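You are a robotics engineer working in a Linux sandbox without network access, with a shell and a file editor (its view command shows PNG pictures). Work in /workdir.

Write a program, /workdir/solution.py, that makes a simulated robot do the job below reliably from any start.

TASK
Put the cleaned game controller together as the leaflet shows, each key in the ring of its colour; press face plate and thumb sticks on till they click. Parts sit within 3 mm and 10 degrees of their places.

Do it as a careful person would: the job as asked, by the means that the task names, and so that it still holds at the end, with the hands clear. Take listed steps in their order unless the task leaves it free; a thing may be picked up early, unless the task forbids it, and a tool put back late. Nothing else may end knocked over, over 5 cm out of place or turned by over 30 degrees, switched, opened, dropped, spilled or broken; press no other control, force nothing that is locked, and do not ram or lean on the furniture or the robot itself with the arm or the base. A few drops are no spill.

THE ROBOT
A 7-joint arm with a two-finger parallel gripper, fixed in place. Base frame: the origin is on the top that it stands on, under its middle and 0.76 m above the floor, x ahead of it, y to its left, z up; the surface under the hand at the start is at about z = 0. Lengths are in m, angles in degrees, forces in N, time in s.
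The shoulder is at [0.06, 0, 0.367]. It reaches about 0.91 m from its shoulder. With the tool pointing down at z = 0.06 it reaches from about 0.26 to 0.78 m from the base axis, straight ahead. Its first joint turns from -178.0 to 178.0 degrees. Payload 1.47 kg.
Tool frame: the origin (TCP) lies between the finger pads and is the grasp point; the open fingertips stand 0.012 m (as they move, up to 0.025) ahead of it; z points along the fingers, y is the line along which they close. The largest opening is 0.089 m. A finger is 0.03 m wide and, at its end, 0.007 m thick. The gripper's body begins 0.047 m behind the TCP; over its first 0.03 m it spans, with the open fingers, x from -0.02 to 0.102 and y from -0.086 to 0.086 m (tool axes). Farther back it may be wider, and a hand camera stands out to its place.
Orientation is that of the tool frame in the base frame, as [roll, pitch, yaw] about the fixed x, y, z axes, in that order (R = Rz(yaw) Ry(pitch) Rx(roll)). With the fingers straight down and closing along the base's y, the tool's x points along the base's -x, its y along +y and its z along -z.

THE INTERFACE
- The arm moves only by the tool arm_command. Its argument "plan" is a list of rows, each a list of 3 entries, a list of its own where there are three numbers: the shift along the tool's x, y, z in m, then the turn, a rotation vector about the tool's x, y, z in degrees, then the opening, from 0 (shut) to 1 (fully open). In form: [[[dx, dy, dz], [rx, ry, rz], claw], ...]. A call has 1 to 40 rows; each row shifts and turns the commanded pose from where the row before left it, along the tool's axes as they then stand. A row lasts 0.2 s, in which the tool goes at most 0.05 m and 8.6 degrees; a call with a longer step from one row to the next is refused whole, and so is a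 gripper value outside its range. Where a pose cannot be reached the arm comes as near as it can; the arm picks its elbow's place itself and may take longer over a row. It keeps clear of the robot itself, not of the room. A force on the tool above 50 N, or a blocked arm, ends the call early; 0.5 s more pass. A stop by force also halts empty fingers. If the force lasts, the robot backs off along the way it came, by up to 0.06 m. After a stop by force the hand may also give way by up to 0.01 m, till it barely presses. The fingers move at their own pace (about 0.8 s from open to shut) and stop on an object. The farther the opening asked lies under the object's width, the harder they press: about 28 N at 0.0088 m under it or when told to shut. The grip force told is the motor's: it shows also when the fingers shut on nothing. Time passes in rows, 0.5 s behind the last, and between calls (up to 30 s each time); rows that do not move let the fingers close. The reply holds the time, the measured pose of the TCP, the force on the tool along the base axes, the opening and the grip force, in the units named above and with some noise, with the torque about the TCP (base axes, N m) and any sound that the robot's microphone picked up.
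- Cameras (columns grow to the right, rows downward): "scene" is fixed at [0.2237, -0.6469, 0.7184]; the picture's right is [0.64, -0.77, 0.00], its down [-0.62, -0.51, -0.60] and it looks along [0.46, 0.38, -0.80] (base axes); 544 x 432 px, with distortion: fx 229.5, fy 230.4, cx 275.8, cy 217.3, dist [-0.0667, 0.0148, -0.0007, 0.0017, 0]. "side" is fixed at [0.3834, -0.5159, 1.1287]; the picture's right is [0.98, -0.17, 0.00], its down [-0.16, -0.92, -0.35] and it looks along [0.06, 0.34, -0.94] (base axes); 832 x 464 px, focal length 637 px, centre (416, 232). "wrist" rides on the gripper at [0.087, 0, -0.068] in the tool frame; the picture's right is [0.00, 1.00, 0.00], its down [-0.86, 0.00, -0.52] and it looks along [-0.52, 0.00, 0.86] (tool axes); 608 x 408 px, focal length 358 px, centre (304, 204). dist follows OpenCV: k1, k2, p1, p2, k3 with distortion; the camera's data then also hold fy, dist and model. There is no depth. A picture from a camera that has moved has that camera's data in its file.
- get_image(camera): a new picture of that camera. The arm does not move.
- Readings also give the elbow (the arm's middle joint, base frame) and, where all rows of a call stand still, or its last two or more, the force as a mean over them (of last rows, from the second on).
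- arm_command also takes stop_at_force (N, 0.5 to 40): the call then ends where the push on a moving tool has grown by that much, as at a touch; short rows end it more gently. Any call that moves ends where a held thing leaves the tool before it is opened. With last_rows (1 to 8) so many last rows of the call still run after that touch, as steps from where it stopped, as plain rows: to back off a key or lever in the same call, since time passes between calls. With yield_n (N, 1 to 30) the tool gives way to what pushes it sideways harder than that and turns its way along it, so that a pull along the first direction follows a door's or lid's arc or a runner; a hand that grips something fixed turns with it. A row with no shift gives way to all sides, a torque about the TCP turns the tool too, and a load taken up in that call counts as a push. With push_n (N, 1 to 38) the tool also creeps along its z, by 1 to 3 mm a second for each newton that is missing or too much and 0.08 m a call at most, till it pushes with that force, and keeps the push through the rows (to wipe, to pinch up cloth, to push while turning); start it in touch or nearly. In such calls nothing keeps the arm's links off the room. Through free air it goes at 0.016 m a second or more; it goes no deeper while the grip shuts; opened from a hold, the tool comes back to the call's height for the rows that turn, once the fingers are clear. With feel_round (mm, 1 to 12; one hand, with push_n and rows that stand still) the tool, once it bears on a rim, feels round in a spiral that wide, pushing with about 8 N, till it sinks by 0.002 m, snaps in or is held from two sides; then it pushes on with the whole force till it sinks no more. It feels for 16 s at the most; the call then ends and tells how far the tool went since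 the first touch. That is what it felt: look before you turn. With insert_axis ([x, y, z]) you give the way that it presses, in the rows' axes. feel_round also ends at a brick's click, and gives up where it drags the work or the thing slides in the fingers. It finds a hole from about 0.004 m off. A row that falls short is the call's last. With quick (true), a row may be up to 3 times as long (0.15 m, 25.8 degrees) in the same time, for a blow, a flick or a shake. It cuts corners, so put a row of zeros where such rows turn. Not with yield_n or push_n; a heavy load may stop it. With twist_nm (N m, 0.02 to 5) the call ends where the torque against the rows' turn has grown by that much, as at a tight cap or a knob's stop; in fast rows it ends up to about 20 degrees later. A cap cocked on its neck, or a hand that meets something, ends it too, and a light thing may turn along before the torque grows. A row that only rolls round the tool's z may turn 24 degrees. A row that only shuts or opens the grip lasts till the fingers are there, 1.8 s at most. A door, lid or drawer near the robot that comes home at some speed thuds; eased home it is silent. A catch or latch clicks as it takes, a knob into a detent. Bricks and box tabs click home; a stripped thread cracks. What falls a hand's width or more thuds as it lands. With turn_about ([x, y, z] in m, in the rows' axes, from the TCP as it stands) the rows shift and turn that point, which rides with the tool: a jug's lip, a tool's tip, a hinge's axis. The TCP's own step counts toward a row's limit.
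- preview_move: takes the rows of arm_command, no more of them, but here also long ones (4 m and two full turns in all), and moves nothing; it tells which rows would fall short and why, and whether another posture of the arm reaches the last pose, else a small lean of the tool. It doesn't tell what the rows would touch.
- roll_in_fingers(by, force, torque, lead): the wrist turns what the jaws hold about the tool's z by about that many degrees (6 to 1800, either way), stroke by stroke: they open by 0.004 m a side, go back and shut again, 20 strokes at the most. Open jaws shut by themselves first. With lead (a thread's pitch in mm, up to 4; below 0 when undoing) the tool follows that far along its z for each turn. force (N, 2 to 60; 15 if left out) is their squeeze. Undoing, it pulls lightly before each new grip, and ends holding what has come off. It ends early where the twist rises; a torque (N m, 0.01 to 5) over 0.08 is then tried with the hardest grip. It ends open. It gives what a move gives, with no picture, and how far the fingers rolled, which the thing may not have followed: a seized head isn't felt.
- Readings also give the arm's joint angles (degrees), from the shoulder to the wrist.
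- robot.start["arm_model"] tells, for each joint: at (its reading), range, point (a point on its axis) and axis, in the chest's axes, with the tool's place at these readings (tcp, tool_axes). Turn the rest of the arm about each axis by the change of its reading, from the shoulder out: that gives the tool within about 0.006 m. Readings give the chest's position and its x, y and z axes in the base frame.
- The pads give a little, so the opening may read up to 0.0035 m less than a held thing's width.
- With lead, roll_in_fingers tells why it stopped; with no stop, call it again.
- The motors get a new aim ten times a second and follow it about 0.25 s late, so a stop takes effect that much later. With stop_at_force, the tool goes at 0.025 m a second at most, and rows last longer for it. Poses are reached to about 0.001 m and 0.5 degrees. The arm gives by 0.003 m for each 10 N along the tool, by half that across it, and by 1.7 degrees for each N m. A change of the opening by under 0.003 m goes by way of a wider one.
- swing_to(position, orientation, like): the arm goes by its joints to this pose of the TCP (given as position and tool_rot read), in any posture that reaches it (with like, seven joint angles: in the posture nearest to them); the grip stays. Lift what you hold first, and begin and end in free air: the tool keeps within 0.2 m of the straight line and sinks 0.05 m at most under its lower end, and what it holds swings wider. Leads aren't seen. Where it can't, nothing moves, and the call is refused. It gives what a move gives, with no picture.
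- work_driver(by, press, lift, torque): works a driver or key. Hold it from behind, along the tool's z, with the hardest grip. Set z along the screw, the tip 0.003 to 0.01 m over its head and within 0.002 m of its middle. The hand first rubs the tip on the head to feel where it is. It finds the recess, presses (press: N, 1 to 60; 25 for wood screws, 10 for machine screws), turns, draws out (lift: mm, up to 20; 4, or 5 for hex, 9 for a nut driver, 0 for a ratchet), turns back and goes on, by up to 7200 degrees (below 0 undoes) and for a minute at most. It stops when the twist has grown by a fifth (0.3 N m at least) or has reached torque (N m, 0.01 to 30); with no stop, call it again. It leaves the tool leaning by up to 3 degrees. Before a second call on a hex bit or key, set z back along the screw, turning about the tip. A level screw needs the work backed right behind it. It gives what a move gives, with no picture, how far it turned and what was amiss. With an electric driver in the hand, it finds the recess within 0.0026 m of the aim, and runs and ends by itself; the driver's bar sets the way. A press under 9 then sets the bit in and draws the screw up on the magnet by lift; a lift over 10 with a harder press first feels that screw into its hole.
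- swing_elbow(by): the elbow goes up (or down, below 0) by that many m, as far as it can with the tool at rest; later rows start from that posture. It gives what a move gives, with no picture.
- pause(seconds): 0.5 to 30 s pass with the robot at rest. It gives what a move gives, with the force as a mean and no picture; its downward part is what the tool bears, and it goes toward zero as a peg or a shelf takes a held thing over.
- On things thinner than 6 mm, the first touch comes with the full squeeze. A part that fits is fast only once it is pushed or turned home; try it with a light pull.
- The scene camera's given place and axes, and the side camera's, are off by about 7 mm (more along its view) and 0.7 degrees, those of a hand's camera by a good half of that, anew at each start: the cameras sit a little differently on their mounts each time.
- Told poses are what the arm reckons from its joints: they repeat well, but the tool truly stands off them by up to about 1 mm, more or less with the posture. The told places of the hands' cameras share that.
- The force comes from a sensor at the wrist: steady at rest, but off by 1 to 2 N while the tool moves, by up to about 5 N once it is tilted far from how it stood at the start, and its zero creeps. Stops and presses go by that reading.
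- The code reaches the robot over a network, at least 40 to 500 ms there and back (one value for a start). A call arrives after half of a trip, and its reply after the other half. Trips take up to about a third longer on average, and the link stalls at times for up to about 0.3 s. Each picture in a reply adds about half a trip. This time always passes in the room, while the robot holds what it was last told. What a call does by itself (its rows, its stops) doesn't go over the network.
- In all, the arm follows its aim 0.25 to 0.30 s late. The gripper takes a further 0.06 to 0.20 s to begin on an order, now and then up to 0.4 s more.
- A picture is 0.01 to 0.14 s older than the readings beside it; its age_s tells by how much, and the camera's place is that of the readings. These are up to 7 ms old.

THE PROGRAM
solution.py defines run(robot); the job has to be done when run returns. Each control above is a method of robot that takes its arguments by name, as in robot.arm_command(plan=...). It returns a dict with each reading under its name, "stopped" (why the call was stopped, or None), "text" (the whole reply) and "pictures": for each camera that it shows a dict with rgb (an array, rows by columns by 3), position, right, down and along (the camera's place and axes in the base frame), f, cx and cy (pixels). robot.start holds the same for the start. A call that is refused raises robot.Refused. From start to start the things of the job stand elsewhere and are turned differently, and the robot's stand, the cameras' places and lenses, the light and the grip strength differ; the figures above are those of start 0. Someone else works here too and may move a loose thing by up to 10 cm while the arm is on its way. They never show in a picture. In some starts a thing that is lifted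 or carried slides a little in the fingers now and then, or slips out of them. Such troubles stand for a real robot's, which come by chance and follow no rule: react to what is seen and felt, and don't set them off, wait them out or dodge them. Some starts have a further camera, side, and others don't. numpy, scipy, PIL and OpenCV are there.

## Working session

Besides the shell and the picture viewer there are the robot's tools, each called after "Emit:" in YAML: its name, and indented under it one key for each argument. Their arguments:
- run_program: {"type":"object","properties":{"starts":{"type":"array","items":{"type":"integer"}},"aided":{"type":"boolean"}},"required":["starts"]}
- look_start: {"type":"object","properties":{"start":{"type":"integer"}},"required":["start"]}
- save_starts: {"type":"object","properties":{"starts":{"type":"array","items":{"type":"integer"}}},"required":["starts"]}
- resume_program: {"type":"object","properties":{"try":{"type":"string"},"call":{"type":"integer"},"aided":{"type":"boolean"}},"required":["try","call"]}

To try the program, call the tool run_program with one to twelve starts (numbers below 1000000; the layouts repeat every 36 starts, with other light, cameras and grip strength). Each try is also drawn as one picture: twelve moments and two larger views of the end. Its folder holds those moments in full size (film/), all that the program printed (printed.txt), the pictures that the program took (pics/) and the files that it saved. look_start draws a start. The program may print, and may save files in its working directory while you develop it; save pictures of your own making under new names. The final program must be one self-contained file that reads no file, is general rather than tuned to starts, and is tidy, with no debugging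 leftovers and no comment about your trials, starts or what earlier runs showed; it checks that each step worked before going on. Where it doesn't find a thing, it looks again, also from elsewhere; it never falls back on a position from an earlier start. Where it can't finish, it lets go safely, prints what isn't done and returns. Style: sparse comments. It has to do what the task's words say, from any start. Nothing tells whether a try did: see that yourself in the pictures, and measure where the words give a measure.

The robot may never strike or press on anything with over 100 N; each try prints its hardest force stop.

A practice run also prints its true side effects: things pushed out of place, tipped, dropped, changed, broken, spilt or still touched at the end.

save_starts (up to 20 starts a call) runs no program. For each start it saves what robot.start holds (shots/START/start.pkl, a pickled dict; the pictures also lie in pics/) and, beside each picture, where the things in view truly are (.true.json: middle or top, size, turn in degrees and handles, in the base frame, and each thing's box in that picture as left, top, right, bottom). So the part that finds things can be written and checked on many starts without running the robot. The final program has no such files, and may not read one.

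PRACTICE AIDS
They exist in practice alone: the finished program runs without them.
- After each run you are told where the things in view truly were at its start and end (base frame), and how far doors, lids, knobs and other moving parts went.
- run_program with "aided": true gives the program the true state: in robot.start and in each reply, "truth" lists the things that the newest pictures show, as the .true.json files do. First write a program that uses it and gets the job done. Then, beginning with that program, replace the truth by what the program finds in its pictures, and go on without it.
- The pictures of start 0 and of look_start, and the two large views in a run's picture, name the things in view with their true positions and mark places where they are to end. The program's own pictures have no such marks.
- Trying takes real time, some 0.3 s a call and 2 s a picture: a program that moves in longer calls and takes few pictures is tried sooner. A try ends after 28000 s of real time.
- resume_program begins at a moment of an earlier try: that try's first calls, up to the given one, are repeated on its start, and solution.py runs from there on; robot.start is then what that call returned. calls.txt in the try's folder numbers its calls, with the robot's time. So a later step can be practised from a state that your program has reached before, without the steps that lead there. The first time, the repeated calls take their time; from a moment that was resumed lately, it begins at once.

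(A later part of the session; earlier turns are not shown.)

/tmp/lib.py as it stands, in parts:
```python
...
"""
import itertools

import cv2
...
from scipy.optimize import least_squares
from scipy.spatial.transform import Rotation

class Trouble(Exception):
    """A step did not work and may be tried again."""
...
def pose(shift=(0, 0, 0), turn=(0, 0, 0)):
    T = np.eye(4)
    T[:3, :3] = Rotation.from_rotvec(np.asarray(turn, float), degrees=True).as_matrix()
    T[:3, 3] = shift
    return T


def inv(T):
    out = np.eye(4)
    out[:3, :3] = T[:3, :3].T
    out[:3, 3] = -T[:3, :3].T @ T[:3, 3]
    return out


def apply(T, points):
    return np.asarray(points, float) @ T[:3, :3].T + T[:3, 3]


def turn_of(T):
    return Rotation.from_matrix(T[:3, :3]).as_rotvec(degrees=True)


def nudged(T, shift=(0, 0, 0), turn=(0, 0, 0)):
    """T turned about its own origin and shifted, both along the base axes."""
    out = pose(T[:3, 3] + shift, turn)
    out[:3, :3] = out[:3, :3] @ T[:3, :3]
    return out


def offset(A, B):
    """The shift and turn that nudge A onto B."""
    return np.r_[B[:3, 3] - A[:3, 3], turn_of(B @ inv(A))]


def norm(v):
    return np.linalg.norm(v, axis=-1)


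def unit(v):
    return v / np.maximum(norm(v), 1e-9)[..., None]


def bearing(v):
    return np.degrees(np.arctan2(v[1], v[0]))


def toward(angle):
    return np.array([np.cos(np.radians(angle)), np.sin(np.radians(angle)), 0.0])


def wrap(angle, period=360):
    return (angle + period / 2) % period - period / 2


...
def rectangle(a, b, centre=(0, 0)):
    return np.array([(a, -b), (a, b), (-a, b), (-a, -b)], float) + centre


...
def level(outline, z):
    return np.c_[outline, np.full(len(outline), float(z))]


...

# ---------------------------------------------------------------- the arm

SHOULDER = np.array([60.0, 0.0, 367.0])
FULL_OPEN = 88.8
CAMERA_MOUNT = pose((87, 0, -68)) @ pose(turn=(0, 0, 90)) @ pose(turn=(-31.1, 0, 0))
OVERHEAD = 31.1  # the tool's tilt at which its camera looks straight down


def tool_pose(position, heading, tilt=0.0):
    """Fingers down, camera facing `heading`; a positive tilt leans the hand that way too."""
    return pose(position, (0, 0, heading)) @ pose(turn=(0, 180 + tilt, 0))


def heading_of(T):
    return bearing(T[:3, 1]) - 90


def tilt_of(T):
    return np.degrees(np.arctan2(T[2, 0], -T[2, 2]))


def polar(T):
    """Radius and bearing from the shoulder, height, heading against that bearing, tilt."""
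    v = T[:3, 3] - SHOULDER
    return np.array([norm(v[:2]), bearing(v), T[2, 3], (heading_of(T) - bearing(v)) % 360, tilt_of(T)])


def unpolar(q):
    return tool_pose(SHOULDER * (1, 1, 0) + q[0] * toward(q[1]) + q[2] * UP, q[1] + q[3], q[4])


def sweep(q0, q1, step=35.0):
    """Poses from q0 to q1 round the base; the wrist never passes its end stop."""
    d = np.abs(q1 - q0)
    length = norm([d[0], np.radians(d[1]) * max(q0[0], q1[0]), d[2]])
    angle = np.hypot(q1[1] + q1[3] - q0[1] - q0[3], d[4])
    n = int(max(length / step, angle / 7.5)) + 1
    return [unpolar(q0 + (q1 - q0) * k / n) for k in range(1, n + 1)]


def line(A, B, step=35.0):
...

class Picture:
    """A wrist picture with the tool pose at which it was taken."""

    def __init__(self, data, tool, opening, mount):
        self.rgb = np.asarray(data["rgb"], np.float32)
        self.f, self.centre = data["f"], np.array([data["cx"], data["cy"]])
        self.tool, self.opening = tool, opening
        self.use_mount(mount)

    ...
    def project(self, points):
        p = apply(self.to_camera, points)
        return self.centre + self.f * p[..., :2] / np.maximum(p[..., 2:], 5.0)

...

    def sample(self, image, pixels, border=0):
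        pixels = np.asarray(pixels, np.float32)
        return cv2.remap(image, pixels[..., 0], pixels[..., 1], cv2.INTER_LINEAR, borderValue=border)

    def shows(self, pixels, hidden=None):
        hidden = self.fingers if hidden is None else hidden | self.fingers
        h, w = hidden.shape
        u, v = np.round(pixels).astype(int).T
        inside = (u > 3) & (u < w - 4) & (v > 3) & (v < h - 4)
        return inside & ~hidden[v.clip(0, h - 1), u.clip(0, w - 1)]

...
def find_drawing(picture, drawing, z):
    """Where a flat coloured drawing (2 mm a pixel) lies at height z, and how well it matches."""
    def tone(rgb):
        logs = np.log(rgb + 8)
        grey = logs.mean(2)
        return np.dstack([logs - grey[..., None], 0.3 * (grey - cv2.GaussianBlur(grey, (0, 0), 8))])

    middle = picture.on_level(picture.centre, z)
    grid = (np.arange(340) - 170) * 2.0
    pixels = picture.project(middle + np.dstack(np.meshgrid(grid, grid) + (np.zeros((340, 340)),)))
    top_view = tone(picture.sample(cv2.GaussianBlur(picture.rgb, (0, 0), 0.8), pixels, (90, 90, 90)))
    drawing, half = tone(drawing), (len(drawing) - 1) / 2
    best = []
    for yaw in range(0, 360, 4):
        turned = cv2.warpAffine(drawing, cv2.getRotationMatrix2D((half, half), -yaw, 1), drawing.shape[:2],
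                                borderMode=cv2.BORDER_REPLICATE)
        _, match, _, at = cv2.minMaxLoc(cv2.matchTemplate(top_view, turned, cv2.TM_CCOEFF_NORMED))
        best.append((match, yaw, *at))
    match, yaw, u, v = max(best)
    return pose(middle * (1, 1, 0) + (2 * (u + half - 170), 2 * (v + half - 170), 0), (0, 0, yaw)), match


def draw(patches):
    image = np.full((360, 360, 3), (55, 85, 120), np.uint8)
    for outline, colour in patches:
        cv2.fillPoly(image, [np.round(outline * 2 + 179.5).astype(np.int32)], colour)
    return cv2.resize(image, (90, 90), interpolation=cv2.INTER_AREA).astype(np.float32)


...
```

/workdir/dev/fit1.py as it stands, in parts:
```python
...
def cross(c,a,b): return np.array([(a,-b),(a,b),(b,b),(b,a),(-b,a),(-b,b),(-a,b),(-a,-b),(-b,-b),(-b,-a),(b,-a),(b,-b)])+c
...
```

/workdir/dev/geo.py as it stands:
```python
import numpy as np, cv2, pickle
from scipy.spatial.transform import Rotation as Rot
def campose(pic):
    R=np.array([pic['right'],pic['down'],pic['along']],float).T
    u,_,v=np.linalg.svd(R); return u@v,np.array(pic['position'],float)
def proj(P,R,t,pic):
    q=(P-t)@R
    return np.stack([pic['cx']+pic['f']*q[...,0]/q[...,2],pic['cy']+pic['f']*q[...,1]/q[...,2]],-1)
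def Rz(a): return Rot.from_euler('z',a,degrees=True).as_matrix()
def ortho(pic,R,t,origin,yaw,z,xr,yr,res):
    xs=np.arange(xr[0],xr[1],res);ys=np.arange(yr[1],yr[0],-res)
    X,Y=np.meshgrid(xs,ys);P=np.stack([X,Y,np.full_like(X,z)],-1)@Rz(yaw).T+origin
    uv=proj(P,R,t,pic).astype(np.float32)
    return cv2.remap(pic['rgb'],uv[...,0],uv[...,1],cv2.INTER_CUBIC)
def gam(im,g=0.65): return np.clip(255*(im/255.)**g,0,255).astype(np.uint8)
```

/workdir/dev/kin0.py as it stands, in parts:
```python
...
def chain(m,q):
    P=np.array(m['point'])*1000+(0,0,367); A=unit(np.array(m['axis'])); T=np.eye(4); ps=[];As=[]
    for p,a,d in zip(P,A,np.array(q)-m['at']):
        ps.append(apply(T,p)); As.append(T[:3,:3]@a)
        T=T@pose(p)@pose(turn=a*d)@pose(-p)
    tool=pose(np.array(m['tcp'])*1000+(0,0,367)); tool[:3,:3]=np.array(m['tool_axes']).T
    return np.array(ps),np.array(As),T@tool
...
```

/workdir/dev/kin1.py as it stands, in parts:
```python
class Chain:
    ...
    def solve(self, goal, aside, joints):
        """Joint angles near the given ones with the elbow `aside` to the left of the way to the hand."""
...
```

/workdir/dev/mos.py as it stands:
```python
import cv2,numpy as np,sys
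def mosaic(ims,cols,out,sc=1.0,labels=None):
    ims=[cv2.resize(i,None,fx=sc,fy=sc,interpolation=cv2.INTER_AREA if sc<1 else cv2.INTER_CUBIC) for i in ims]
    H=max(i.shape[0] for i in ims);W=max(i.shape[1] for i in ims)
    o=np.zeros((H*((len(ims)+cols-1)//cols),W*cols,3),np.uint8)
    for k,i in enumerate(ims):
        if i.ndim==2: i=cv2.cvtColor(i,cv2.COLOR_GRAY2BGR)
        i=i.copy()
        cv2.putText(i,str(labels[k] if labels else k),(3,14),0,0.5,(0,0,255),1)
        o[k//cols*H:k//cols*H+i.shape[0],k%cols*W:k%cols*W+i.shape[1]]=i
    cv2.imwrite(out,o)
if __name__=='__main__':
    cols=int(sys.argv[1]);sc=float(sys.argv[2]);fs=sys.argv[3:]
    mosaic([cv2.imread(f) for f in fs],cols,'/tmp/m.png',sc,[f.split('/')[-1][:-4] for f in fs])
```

View /tmp/m.png

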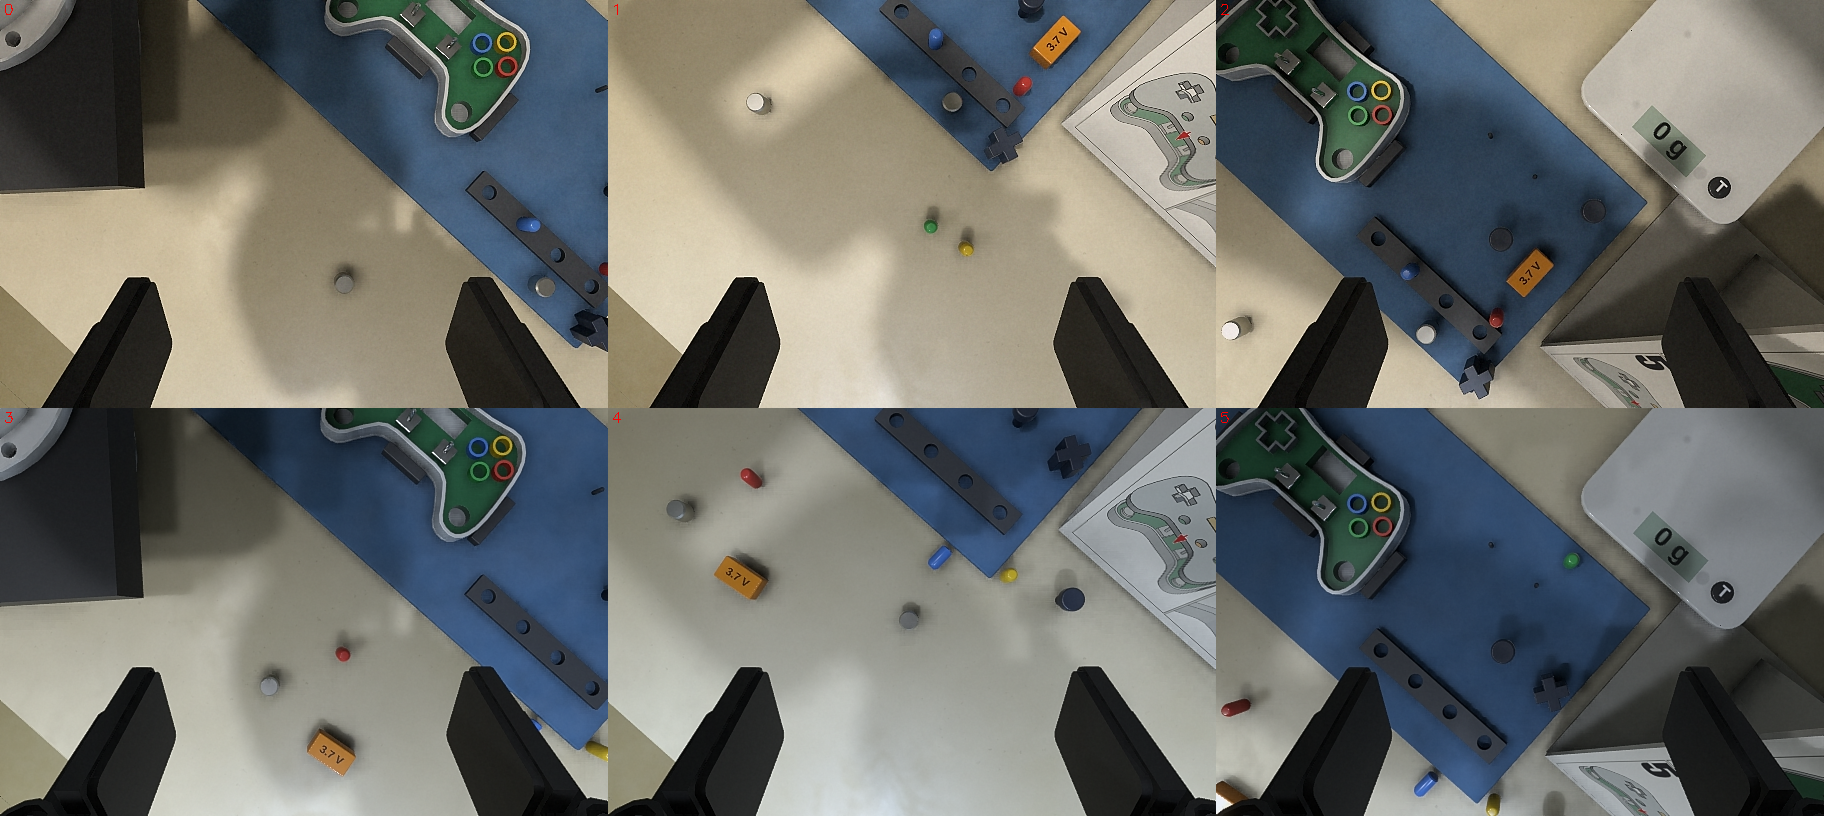

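```bash
cd /workdir && python3 - <<'E'
import pickle,sys,cv2,numpy as np
sys.path[:0]=['dev','/tmp']
from mos import mosaic
from lib import *
from geo import gam
ims=[]
for r in ('007_start0','007_start12'):
    D=pickle.load(open(f'runs/{r}/log.pkl','rb'))
    for e in D['log']:
        if e['tag'] and e['tag'][0]=='close' and 'plate' not in e['tag'][1]:
            p=Picture(e['data'],e['tool'],e['opening'],D['mount']); u,v=p.project(np.array(e['tag'][2])*1000)
            ims.append(gam(cv2.getRectSubPix(e['data']['rgb'][...,::-1].copy(),(110,110),(u,v)),0.75))
mosaic(ims,8,'/tmp/m.png',2.0)
E
```

```text
(no output)
```

View /tmp/m.png

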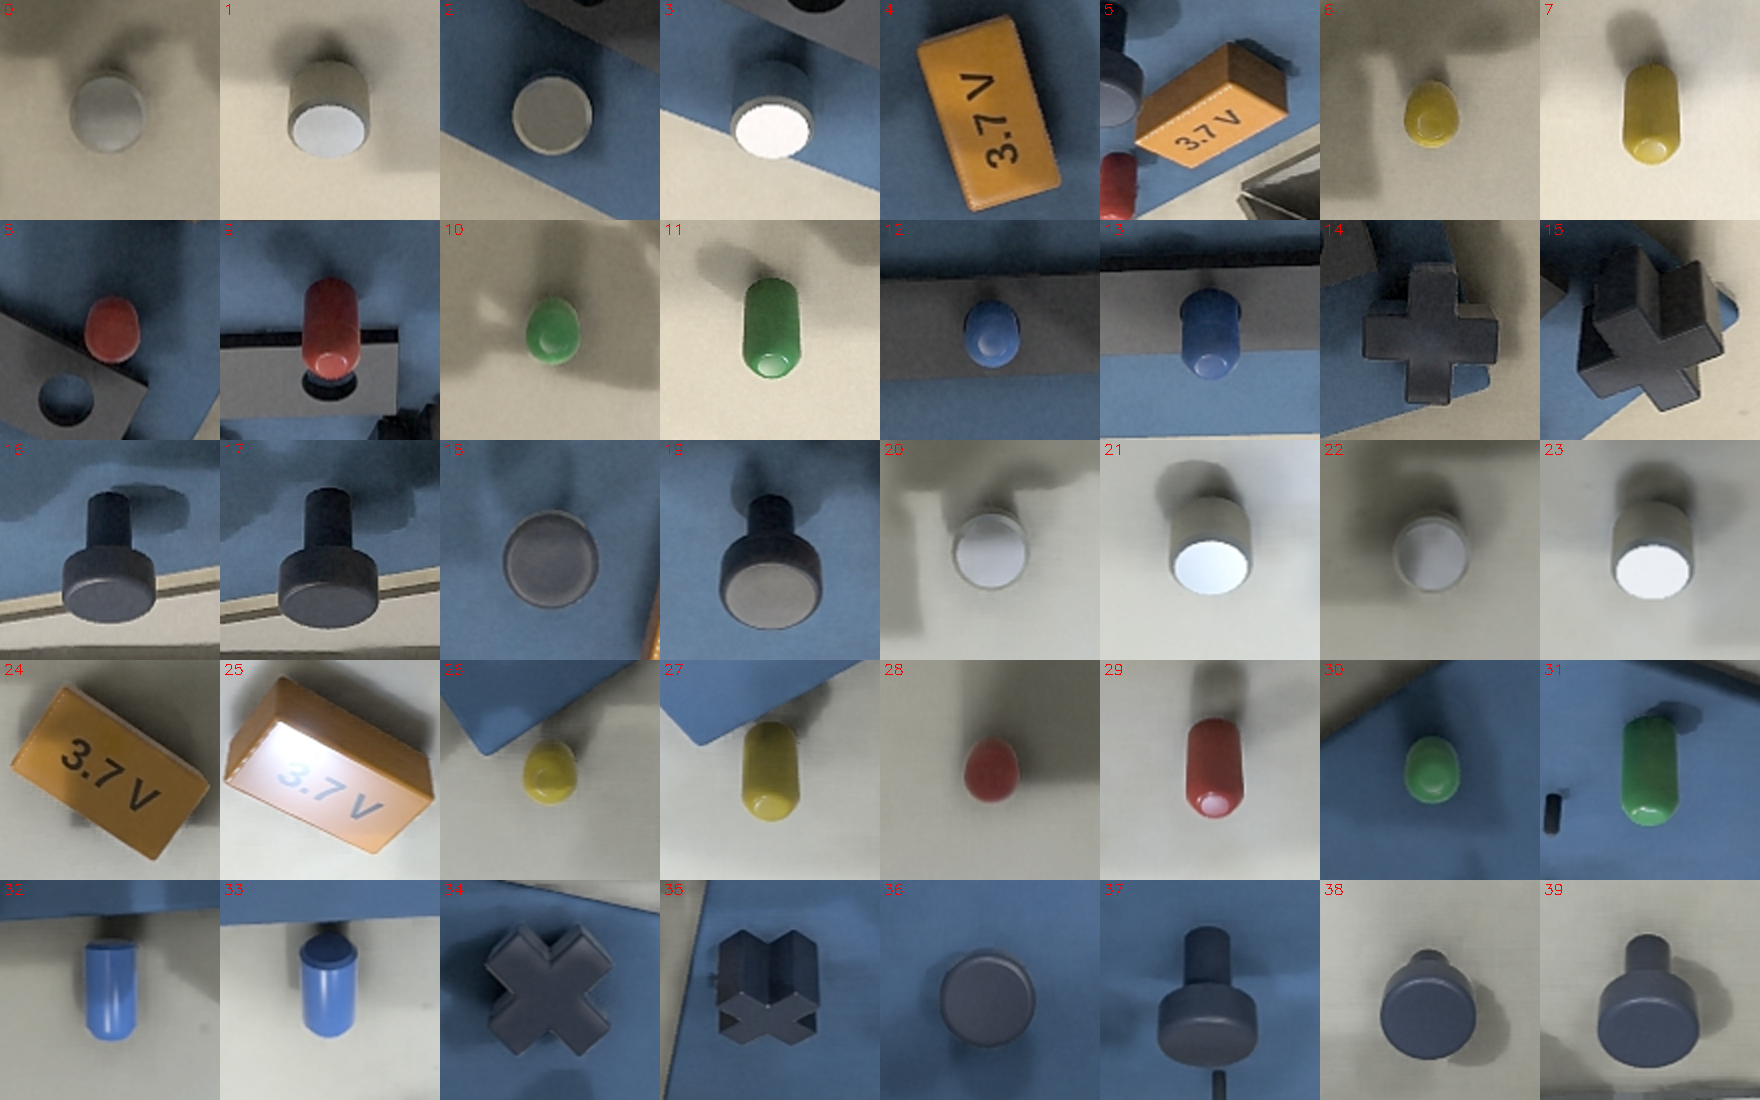

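```bash
cd /workdir && cp -r src /workdir/dev/src_v0 && python3 - <<'E'
s=open('src/a_core.py').read()
s=s[:s.index('# ---------------------------------------------------------------- the arm')]
s=s.replace("import itertools\n","import functools\nimport itertools\n").replace("from scipy.spatial.transform","from scipy.spatial import cKDTree\nfrom scipy.spatial.transform")
s+='''# ---------------------------------------------------------------- the arm

SHOULDER = np.array([60.0, 0.0, 367.0])
FULL_OPEN = 88.8
CAMERA_MOUNT = pose((87, 0, -68)) @ pose(turn=(0, 0, 90)) @ pose(turn=(-31.1, 0, 0))
OVERHEAD = 31.1  # the tool's tilt at which its camera looks straight down
LINK_RADIUS = 50.0


def tool_pose(position, heading, tilt=0.0):
    """Fingers down, camera facing `heading`; a positive tilt leans the hand that way too."""
    return pose(position, (0, 0, heading)) @ pose(turn=(0, 180 + tilt, 0))


def heading_of(T):
    return bearing(T[:3, 1]) - 90


def azimuth(T):
    return bearing(T[:3, 3] - SHOULDER)


def line(A, B, step=35.0):
    d = offset(A, B)
    n = int(max(norm(d[:3]) / step, norm(d[3:]) / 7.5)) + 1
    return [nudged(A, d[:3] * k / n, d[3:] * k / n) for k in range(1, n + 1)]


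def tip_reach(opening):
    """How far the fingertips stand ahead of the TCP."""
    return np.interp(opening, [0, 15, 27, 40, 53, 62, 71, 80, 88.8],
                     [24.8, 25.3, 25.1, 24.1, 22.3, 20.6, 18.5, 15.7, 12.2])


def finger_boxes(opening):
    w, tip = opening / 2, tip_reach(opening)
    right = [(-16, 16, w, w + 7, tip - 18, tip), (-16, 16, w, w + 13, tip - 50, tip - 18),
             (-14, 14, w, w + 24, tip - 66, tip - 46)]
    return right + [(a, b, -d, -c, e, f) for a, b, c, d, e, f in right]


def hand_boxes(opening):
    links = 62 + 0.28 * opening
    return np.array(finger_boxes(opening) + [
        (-14, 14, -links, links, -100, -42), (-24, 24, -52, 52, -85, -47), (-38, 38, -55, 55, -150, -85),
        (-60, -30, -24, 24, -128, -83), (30, 90, -8, 8, -130, -85), (73, 113, -16, 16, -102, -58),
        (-46, 46, -62, 62, -180, -150), (-48, 48, -48, 48, -295, -180)])


class Chain:
    """The arm's kinematics; each method takes or gives one posture a row."""

    def __init__(self, start):
        model, chest = start["arm_model"], np.array(start["chest position"]) * 1000
        self.at, self.limits = np.array(model["at"]), np.array(model["range"])
        self.points, self.axes = np.array(model["point"]) * 1000 + chest, unit(np.array(model["axis"]))
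        self.tool = pose(np.array(model["tcp"]) * 1000 + chest)
        self.tool[:3, :3] = Rotation.from_matrix(np.array(model["tool_axes"]).T).as_matrix()

    def place(self, joints):
        """The tool's poses, and a point on each joint's axis with its direction."""
        n = len(joints)
        turns = (self.axes * (joints - self.at)[..., None]).reshape(-1, 3)
        turns = Rotation.from_rotvec(turns, degrees=True).as_matrix().reshape(n, 7, 3, 3)
        T, points, axes = np.tile(np.eye(4), (n, 1, 1)), np.empty((n, 7, 3)), np.empty((n, 7, 3))
        for k, (point, axis) in enumerate(zip(self.points, self.axes)):
            points[:, k], axes[:, k] = T[:, :3, :3] @ point + T[:, :3, 3], T[:, :3, :3] @ axis
            T[:, :3, :3] = T[:, :3, :3] @ turns[:, k]
            T[:, :3, 3] = points[:, k] - T[:, :3, :3] @ point
        return T @ self.tool, points, axes

    def links(self, joints):
        """Centres of balls that cover the elbow, the forearm and the wrist."""
        _, points, axes = self.place(joints)
        elbow, wrist, hinge, forearm = points[:, 3], points[:, 5], axes[:, 3], axes[:, 4]
        return np.stack([elbow + 15 * hinge, elbow - 75 * hinge, wrist - 230 * forearm - 60 * hinge,
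                         wrist - 230 * forearm, wrist - 120 * forearm, wrist + 20 * axes[:, 5],
                         wrist - 45 * axes[:, 5], points[:, 6] - 97 * axes[:, 6]], 1)

    def postures(self, goal):
        """Postures that put the tool at the goal, for a range of settings of the last joint."""
        twist = np.r_[-24:25:4, 30:131:10, -130:-29:10]
        out = bearing(apply(goal, (0, 0, -247)) - SHOULDER)
        joints = np.array([out, 25, 0, 140, 0, 25, 180 + out - heading_of(goal)]) \\
            + np.outer(twist, (-0.5, 0, 0.4, 0, -0.7, 0, 1))
        for _ in range(16):
            T, points, axes = self.place(joints)
            turn = Rotation.from_matrix(goal[:3, :3] @ T[:, :3, :3].transpose(0, 2, 1)).as_rotvec(degrees=True)
            error = np.c_[goal[:3, 3] - T[:, :3, 3], 4 * turn]
            J = np.dstack([np.radians(np.cross(axes, T[:, None, :3, 3] - points)), 4 * axes])[:, :6]
            step = np.linalg.solve(J @ J.transpose(0, 2, 1) + 0.002 * np.eye(6), J @ error[..., None])[..., 0]
            joints[:, :6] += step / np.maximum(1, np.abs(step).max(1, keepdims=True) / 25)
        joints = wrap(joints[norm(error) < 0.2])
        flipped = np.abs(joints[:, 2]) > 90
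        joints[flipped] = wrap(joints[flipped] * (1, -1, 1, 1, 1, 1, 1) + (180, 0, 180, 0, 0, 0, 0))
        inside = (joints > self.limits[:, 0] + 5) & (joints < self.limits[:, 1] - 5)
        return joints[inside.all(1) & (joints[:, 3] > 45) & (joints[:, 5] < 115)]


class Arm:
    def __init__(self, robot):
        self.robot, self.chain = robot, Chain(robot.start)
        self.read(robot.start)
        self.asked = self.opening

    def read(self, reply):
        self.reply = reply
        self.tool = pose(np.array(reply["position"]) * 1000)
        self.tool[:3, :3] = Rotation.from_euler("xyz", reply["tool_rot"], degrees=True).as_matrix()
        self.opening = reply["width"] * 1000
        self.joints = np.array(reply["joint angles"])
        return reply

    def swing(self, joints):
        """Goes by the joints, in legs short enough to stay on the straight way between the postures."""
        first, legs = self.joints, int(np.abs(joints - self.joints)[:6].max() / 45) + 1
        for like in np.linspace(first, joints, legs + 1)[1:]:
            T = self.chain.place(like[None])[0][0]
            angles = Rotation.from_matrix(T[:3, :3]).as_euler("xyz", degrees=True)
            reply = self.read(self.robot.swing_to(position=(T[:3, 3] / 1000).tolist(), orientation=angles.tolist(),
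                                                  like=like.tolist()))
            if reply["stopped"]:
                raise Trouble(reply["stopped"])

    def rows(self, poses):
        claw = float(np.clip(self.asked / FULL_OPEN, 0, 1))
        steps = [inv(A) @ B for A, B in zip([self.tool] + poses, poses)]
        return [[(S[:3, 3] / 1000).tolist(), turn_of(S).tolist(), claw] for S in steps]

    def follow(self, poses, **guards):
        """Moves through the poses; tells whether a guard ended the move at a touch."""
        rows = self.rows(poses)
        for k in range(0, len(rows), 40):
            reply = self.read(self.robot.arm_command(plan=rows[k:k + 40], **guards))
            stopped = reply["stopped"]
            if stopped and guards and "as was asked" in stopped:
                return True
            if stopped:
                raise Trouble(stopped)
            if "out of reach" in reply["text"] and norm(offset(self.tool, poses[:k + 40][-1])[:3]) > 4:
                raise Trouble("a pose is out of reach")
        return False

    def straight(self, goal, step=35.0, **guards):
        return self.follow(line(self.tool, goal, step), **guards)

    def shift(self, by, step=35.0, **guards):
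        return self.straight(nudged(self.tool, by), step, **guards)

    def grip(self, opening):
        self.asked = opening
        self.follow([self.tool] * 3)
'''
open('src/a_core.py','w').write(s)

s=open('src/b_vision.py').read()
s=s.replace('''def draw(patches):''','''def find_mat(pictures):
    """The rough pose of the blue mat from pictures with told camera places, and how much of it shows."""
    grid = np.dstack(np.meshgrid(np.arange(-200, 1000, 5.0), np.arange(-750, 750, 5.0), 6.0))
    blue = np.zeros(grid.shape[:2], np.float32)
    for data in pictures:
        p = (grid - np.array(data["position"]) * 1000) @ np.array([data["right"], data["down"], data["along"]]).T
        ray = (p[..., :2] / np.maximum(p[..., 2:], 1)).clip(-2, 2)
        k1, k2 = data.get("dist", (0, 0))[:2]
        square = norm(ray)[..., None] ** 2
        pixels = (data["cx"], data["cy"]) + data["f"] * ray * (1 + k1 * square + k2 * square ** 2)
        logs = np.log(sample(cv2.GaussianBlur(np.float32(data["rgb"]), (0, 0), 1), pixels) + 8)
        blue = np.maximum(blue, ((logs[..., 2] - logs[..., 0] - 0.3) / 0.25).clip(0, 1))
    best = []
    for yaw in range(0, 180, 2):
        stencil = np.zeros((141, 141), np.float32)
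        for grow, value in ((35, -2), (0, 1)):
            outline = apply(pose(turn=(0, 0, yaw)), level(rectangle(270 + grow, 110 + grow), 0))[:, :2]
            cv2.fillPoly(stencil, [np.round(outline / 5 + 70).astype(np.int32)], value)
        _, match, _, at = cv2.minMaxLoc(cv2.filter2D(blue, -1, stencil, borderType=cv2.BORDER_CONSTANT))
        best.append((match / np.sum(stencil > 0), yaw, *at))
    match, yaw, u, v = max(best)
    facing_robot = grid[v, u] @ toward(yaw + 90) > 0
    return pose(grid[v, u], (0, 0, yaw if facing_robot else yaw - 180)), match


def draw(patches):''')
s=s.replace('''class Picture:''','''def sample(image, pixels, border=0):
    pixels = np.asarray(pixels, np.float32)
    return cv2.remap(image, pixels[..., 0], pixels[..., 1], cv2.INTER_LINEAR, borderValue=border)


class Picture:''')
s=s.replace('''    def sample(self, image, pixels, border=0):
        pixels = np.asarray(pixels, np.float32)
        return cv2.remap(image, pixels[..., 0], pixels[..., 1], cv2.INTER_LINEAR, borderValue=border)

''','').replace("picture.sample(","sample(")
open('src/b_vision.py','w').write(s)
E
cat src/a_core.py src/b_vision.py src/c_things.py > /tmp/lib.py; cat > dev/t_mat.py <<'E'
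import sys; sys.path[:0]=['/tmp','/workdir/dev']
from lib import *
import pickle,time
M=pickle.load(open('/workdir/dev/matposes.pkl','rb'))
np.set_printoptions(suppress=True,precision=0,linewidth=200)
for s in range(36):
    d=pickle.load(open(f'/workdir/shots/{s}/start.pkl','rb')); P=d['pictures']; out=[]
    for names in (['scene'],['scene','wrist'],list(P)):
        t=time.time();T,m=find_mat([P[n] for n in names]); E=inv(M[s]@pose((0,6,0)))@T
        out.append('%.2f %s %4.0f'%(m,E[:2,3],bearing(E[:3,0])))
    print(s,' | '.join(out),round(time.time()-t,2))
E
python3 dev/t_mat.py
```

```text
0 0.25 [ 21. -12.]    1 | 0.38 [7. 2.]   -1 | 0.52 [7. 2.]   -1 0.35
1 0.50 [5. 9.]   -1 | 0.48 [2. 6.]   -1 | 0.50 [2. 6.]   -1 0.33
2 0.57 [ 12. -12.]    1 | 0.60 [16. -9.]    1 | 0.61 [ 5. -5.]   -1 0.3
3 0.21 [13.  9.]    1 | 0.43 [10.  6.]   -3 | 0.45 [10. -2.]   -1 0.3
4 0.22 [ 12. -26.]    1 | 0.37 [ 2. -2.]    1 | 0.60 [ 2. -2.]    1 0.29
5 0.55 [-5. 20.]    1 | 0.63 [-2. 16.]    1 | 0.63 [5. 9.]   -3 0.31
6 0.31 [-1. 23.]   -1 | 0.37 [-1.  9.]   -5 | 0.51 [6. 2.]   -3 0.31
7 0.50 [-9. -5.]    1 | 0.57 [-9.  2.]   -1 | 0.71 [2. 6.]   -1 0.31
8 0.59 [  9. -16.]    1 | 0.62 [ 2. -9.]    1 | 0.67 [ 2. -9.]    1 0.33
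9 0.46 [-5.  5.]    0 | 0.56 [-5.  5.]    0 | 0.62 [-5.  5.]    0 0.31
10 0.30 [2. 6.]    1 | 0.38 [2. 6.]    1 | 0.47 [2. 6.]   -1 0.32
11 0.62 [-4. -9.]   -1 | 0.63 [-4. -2.]    1 | 0.65 [-4. -2.]    1 0.31
12 0.57 [ 3. -8.]    1 | 0.58 [10. -8.]   -1 | 0.68 [-4. -1.]   -1 0.32
13 0.49 [  3. -15.]    1 | 0.54 [10. -8.]   -1 | 0.60 [-4. -1.]   -1 0.32
14 0.43 [ 3. -2.]   -1 | 0.54 [ 3. -2.]   -1 | 0.63 [-1. -5.]   -1 0.32
15 0.48 [0. 5.]    0 | 0.62 [0. 5.]    0 | 0.69 [0. 0.]    0 0.31
16 0.60 [6. 2.]   -1 | 0.65 [6. 2.]   -1 | 0.71 [3. 6.]   -1 0.32
17 0.54 [3. 6.]   -1 | 0.63 [ 3. -1.]   -1 | 0.71 [ 3. -1.]   -1 0.31
18 0.43 [-10.  -5.]    0 | 0.45 [-5. -5.]    0 | 0.62 [ 0. -5.]    0 0.33
19 0.55 [-8.  2.]    1 | 0.60 [-1.  2.]    1 | 0.65 [ 3. -1.]    1 0.31
20 0.54 [-9. 16.]    1 | 0.63 [-1. 16.]    1 | 0.67 [2. 6.]   -3 0.31
21 0.58 [16. 13.]   -1 | 0.68 [6. 9.]   -3 | 0.69 [2. 6.]   -1 0.31
22 0.30 [ 10. -22.]    1 | 0.40 [10. -1.]   -1 | 0.42 [-1.  2.]   -1 0.31
23 0.62 [-5.  6.]    1 | 0.72 [-2. 10.]   -1 | 0.76 [-5.  6.]   -1 0.31
24 0.54 [-2. 10.]   -1 | 0.64 [-2.  2.]   -1 | 0.65 [-2.  2.]   -1 0.32
25 0.36 [ 2. -2.]    1 | 0.37 [ 2. -2.]   -1 | 0.41 [ 2. -2.]   -1 0.35
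26 0.39 [-2.  2.]   -1 | 0.44 [-2. -5.]   -1 | 0.44 [-2. -5.]   -1 0.33
27 0.51 [3. 6.]   -1 | 0.54 [ 3. -2.]   -1 | 0.65 [-0. -5.]   -1 0.33
28 0.61 [7. 2.]   -1 | 0.62 [7. 2.]   -1 | 0.71 [ 3. -2.]   -1 0.32
29 0.52 [ 2. -8.]   -1 | 0.62 [ 2. -1.]   -1 | 0.68 [ 2. -1.]   -1 0.31
30 0.59 [  9. -23.]   -1 | 0.63 [  6. -12.]   -3 | 0.70 [-5. -9.]   -1 0.31
31 0.45 [ 2. -2.]   -1 | 0.58 [ 2. -9.]   -1 | 0.55 [-9.  2.]   -3 0.31
32 0.33 [5. 9.]   -1 | 0.40 [-2.  2.]    1 | 0.44 [-2.  2.]    1 0.31
33 0.10 [ -8. -40.]    1 | 0.32 [ -1. -12.]    1 | 0.37 [ 3. -8.]    1 0.29
34 0.57 [-5. 13.]    1 | 0.61 [-9.  9.]   -1 | 0.66 [-2.  9.]   -1 0.29
35 0.45 [ 6. 10.]   -1 | 0.48 [6. 3.]   -1 | 0.55 [-1.  3.]   -1 0.29
```

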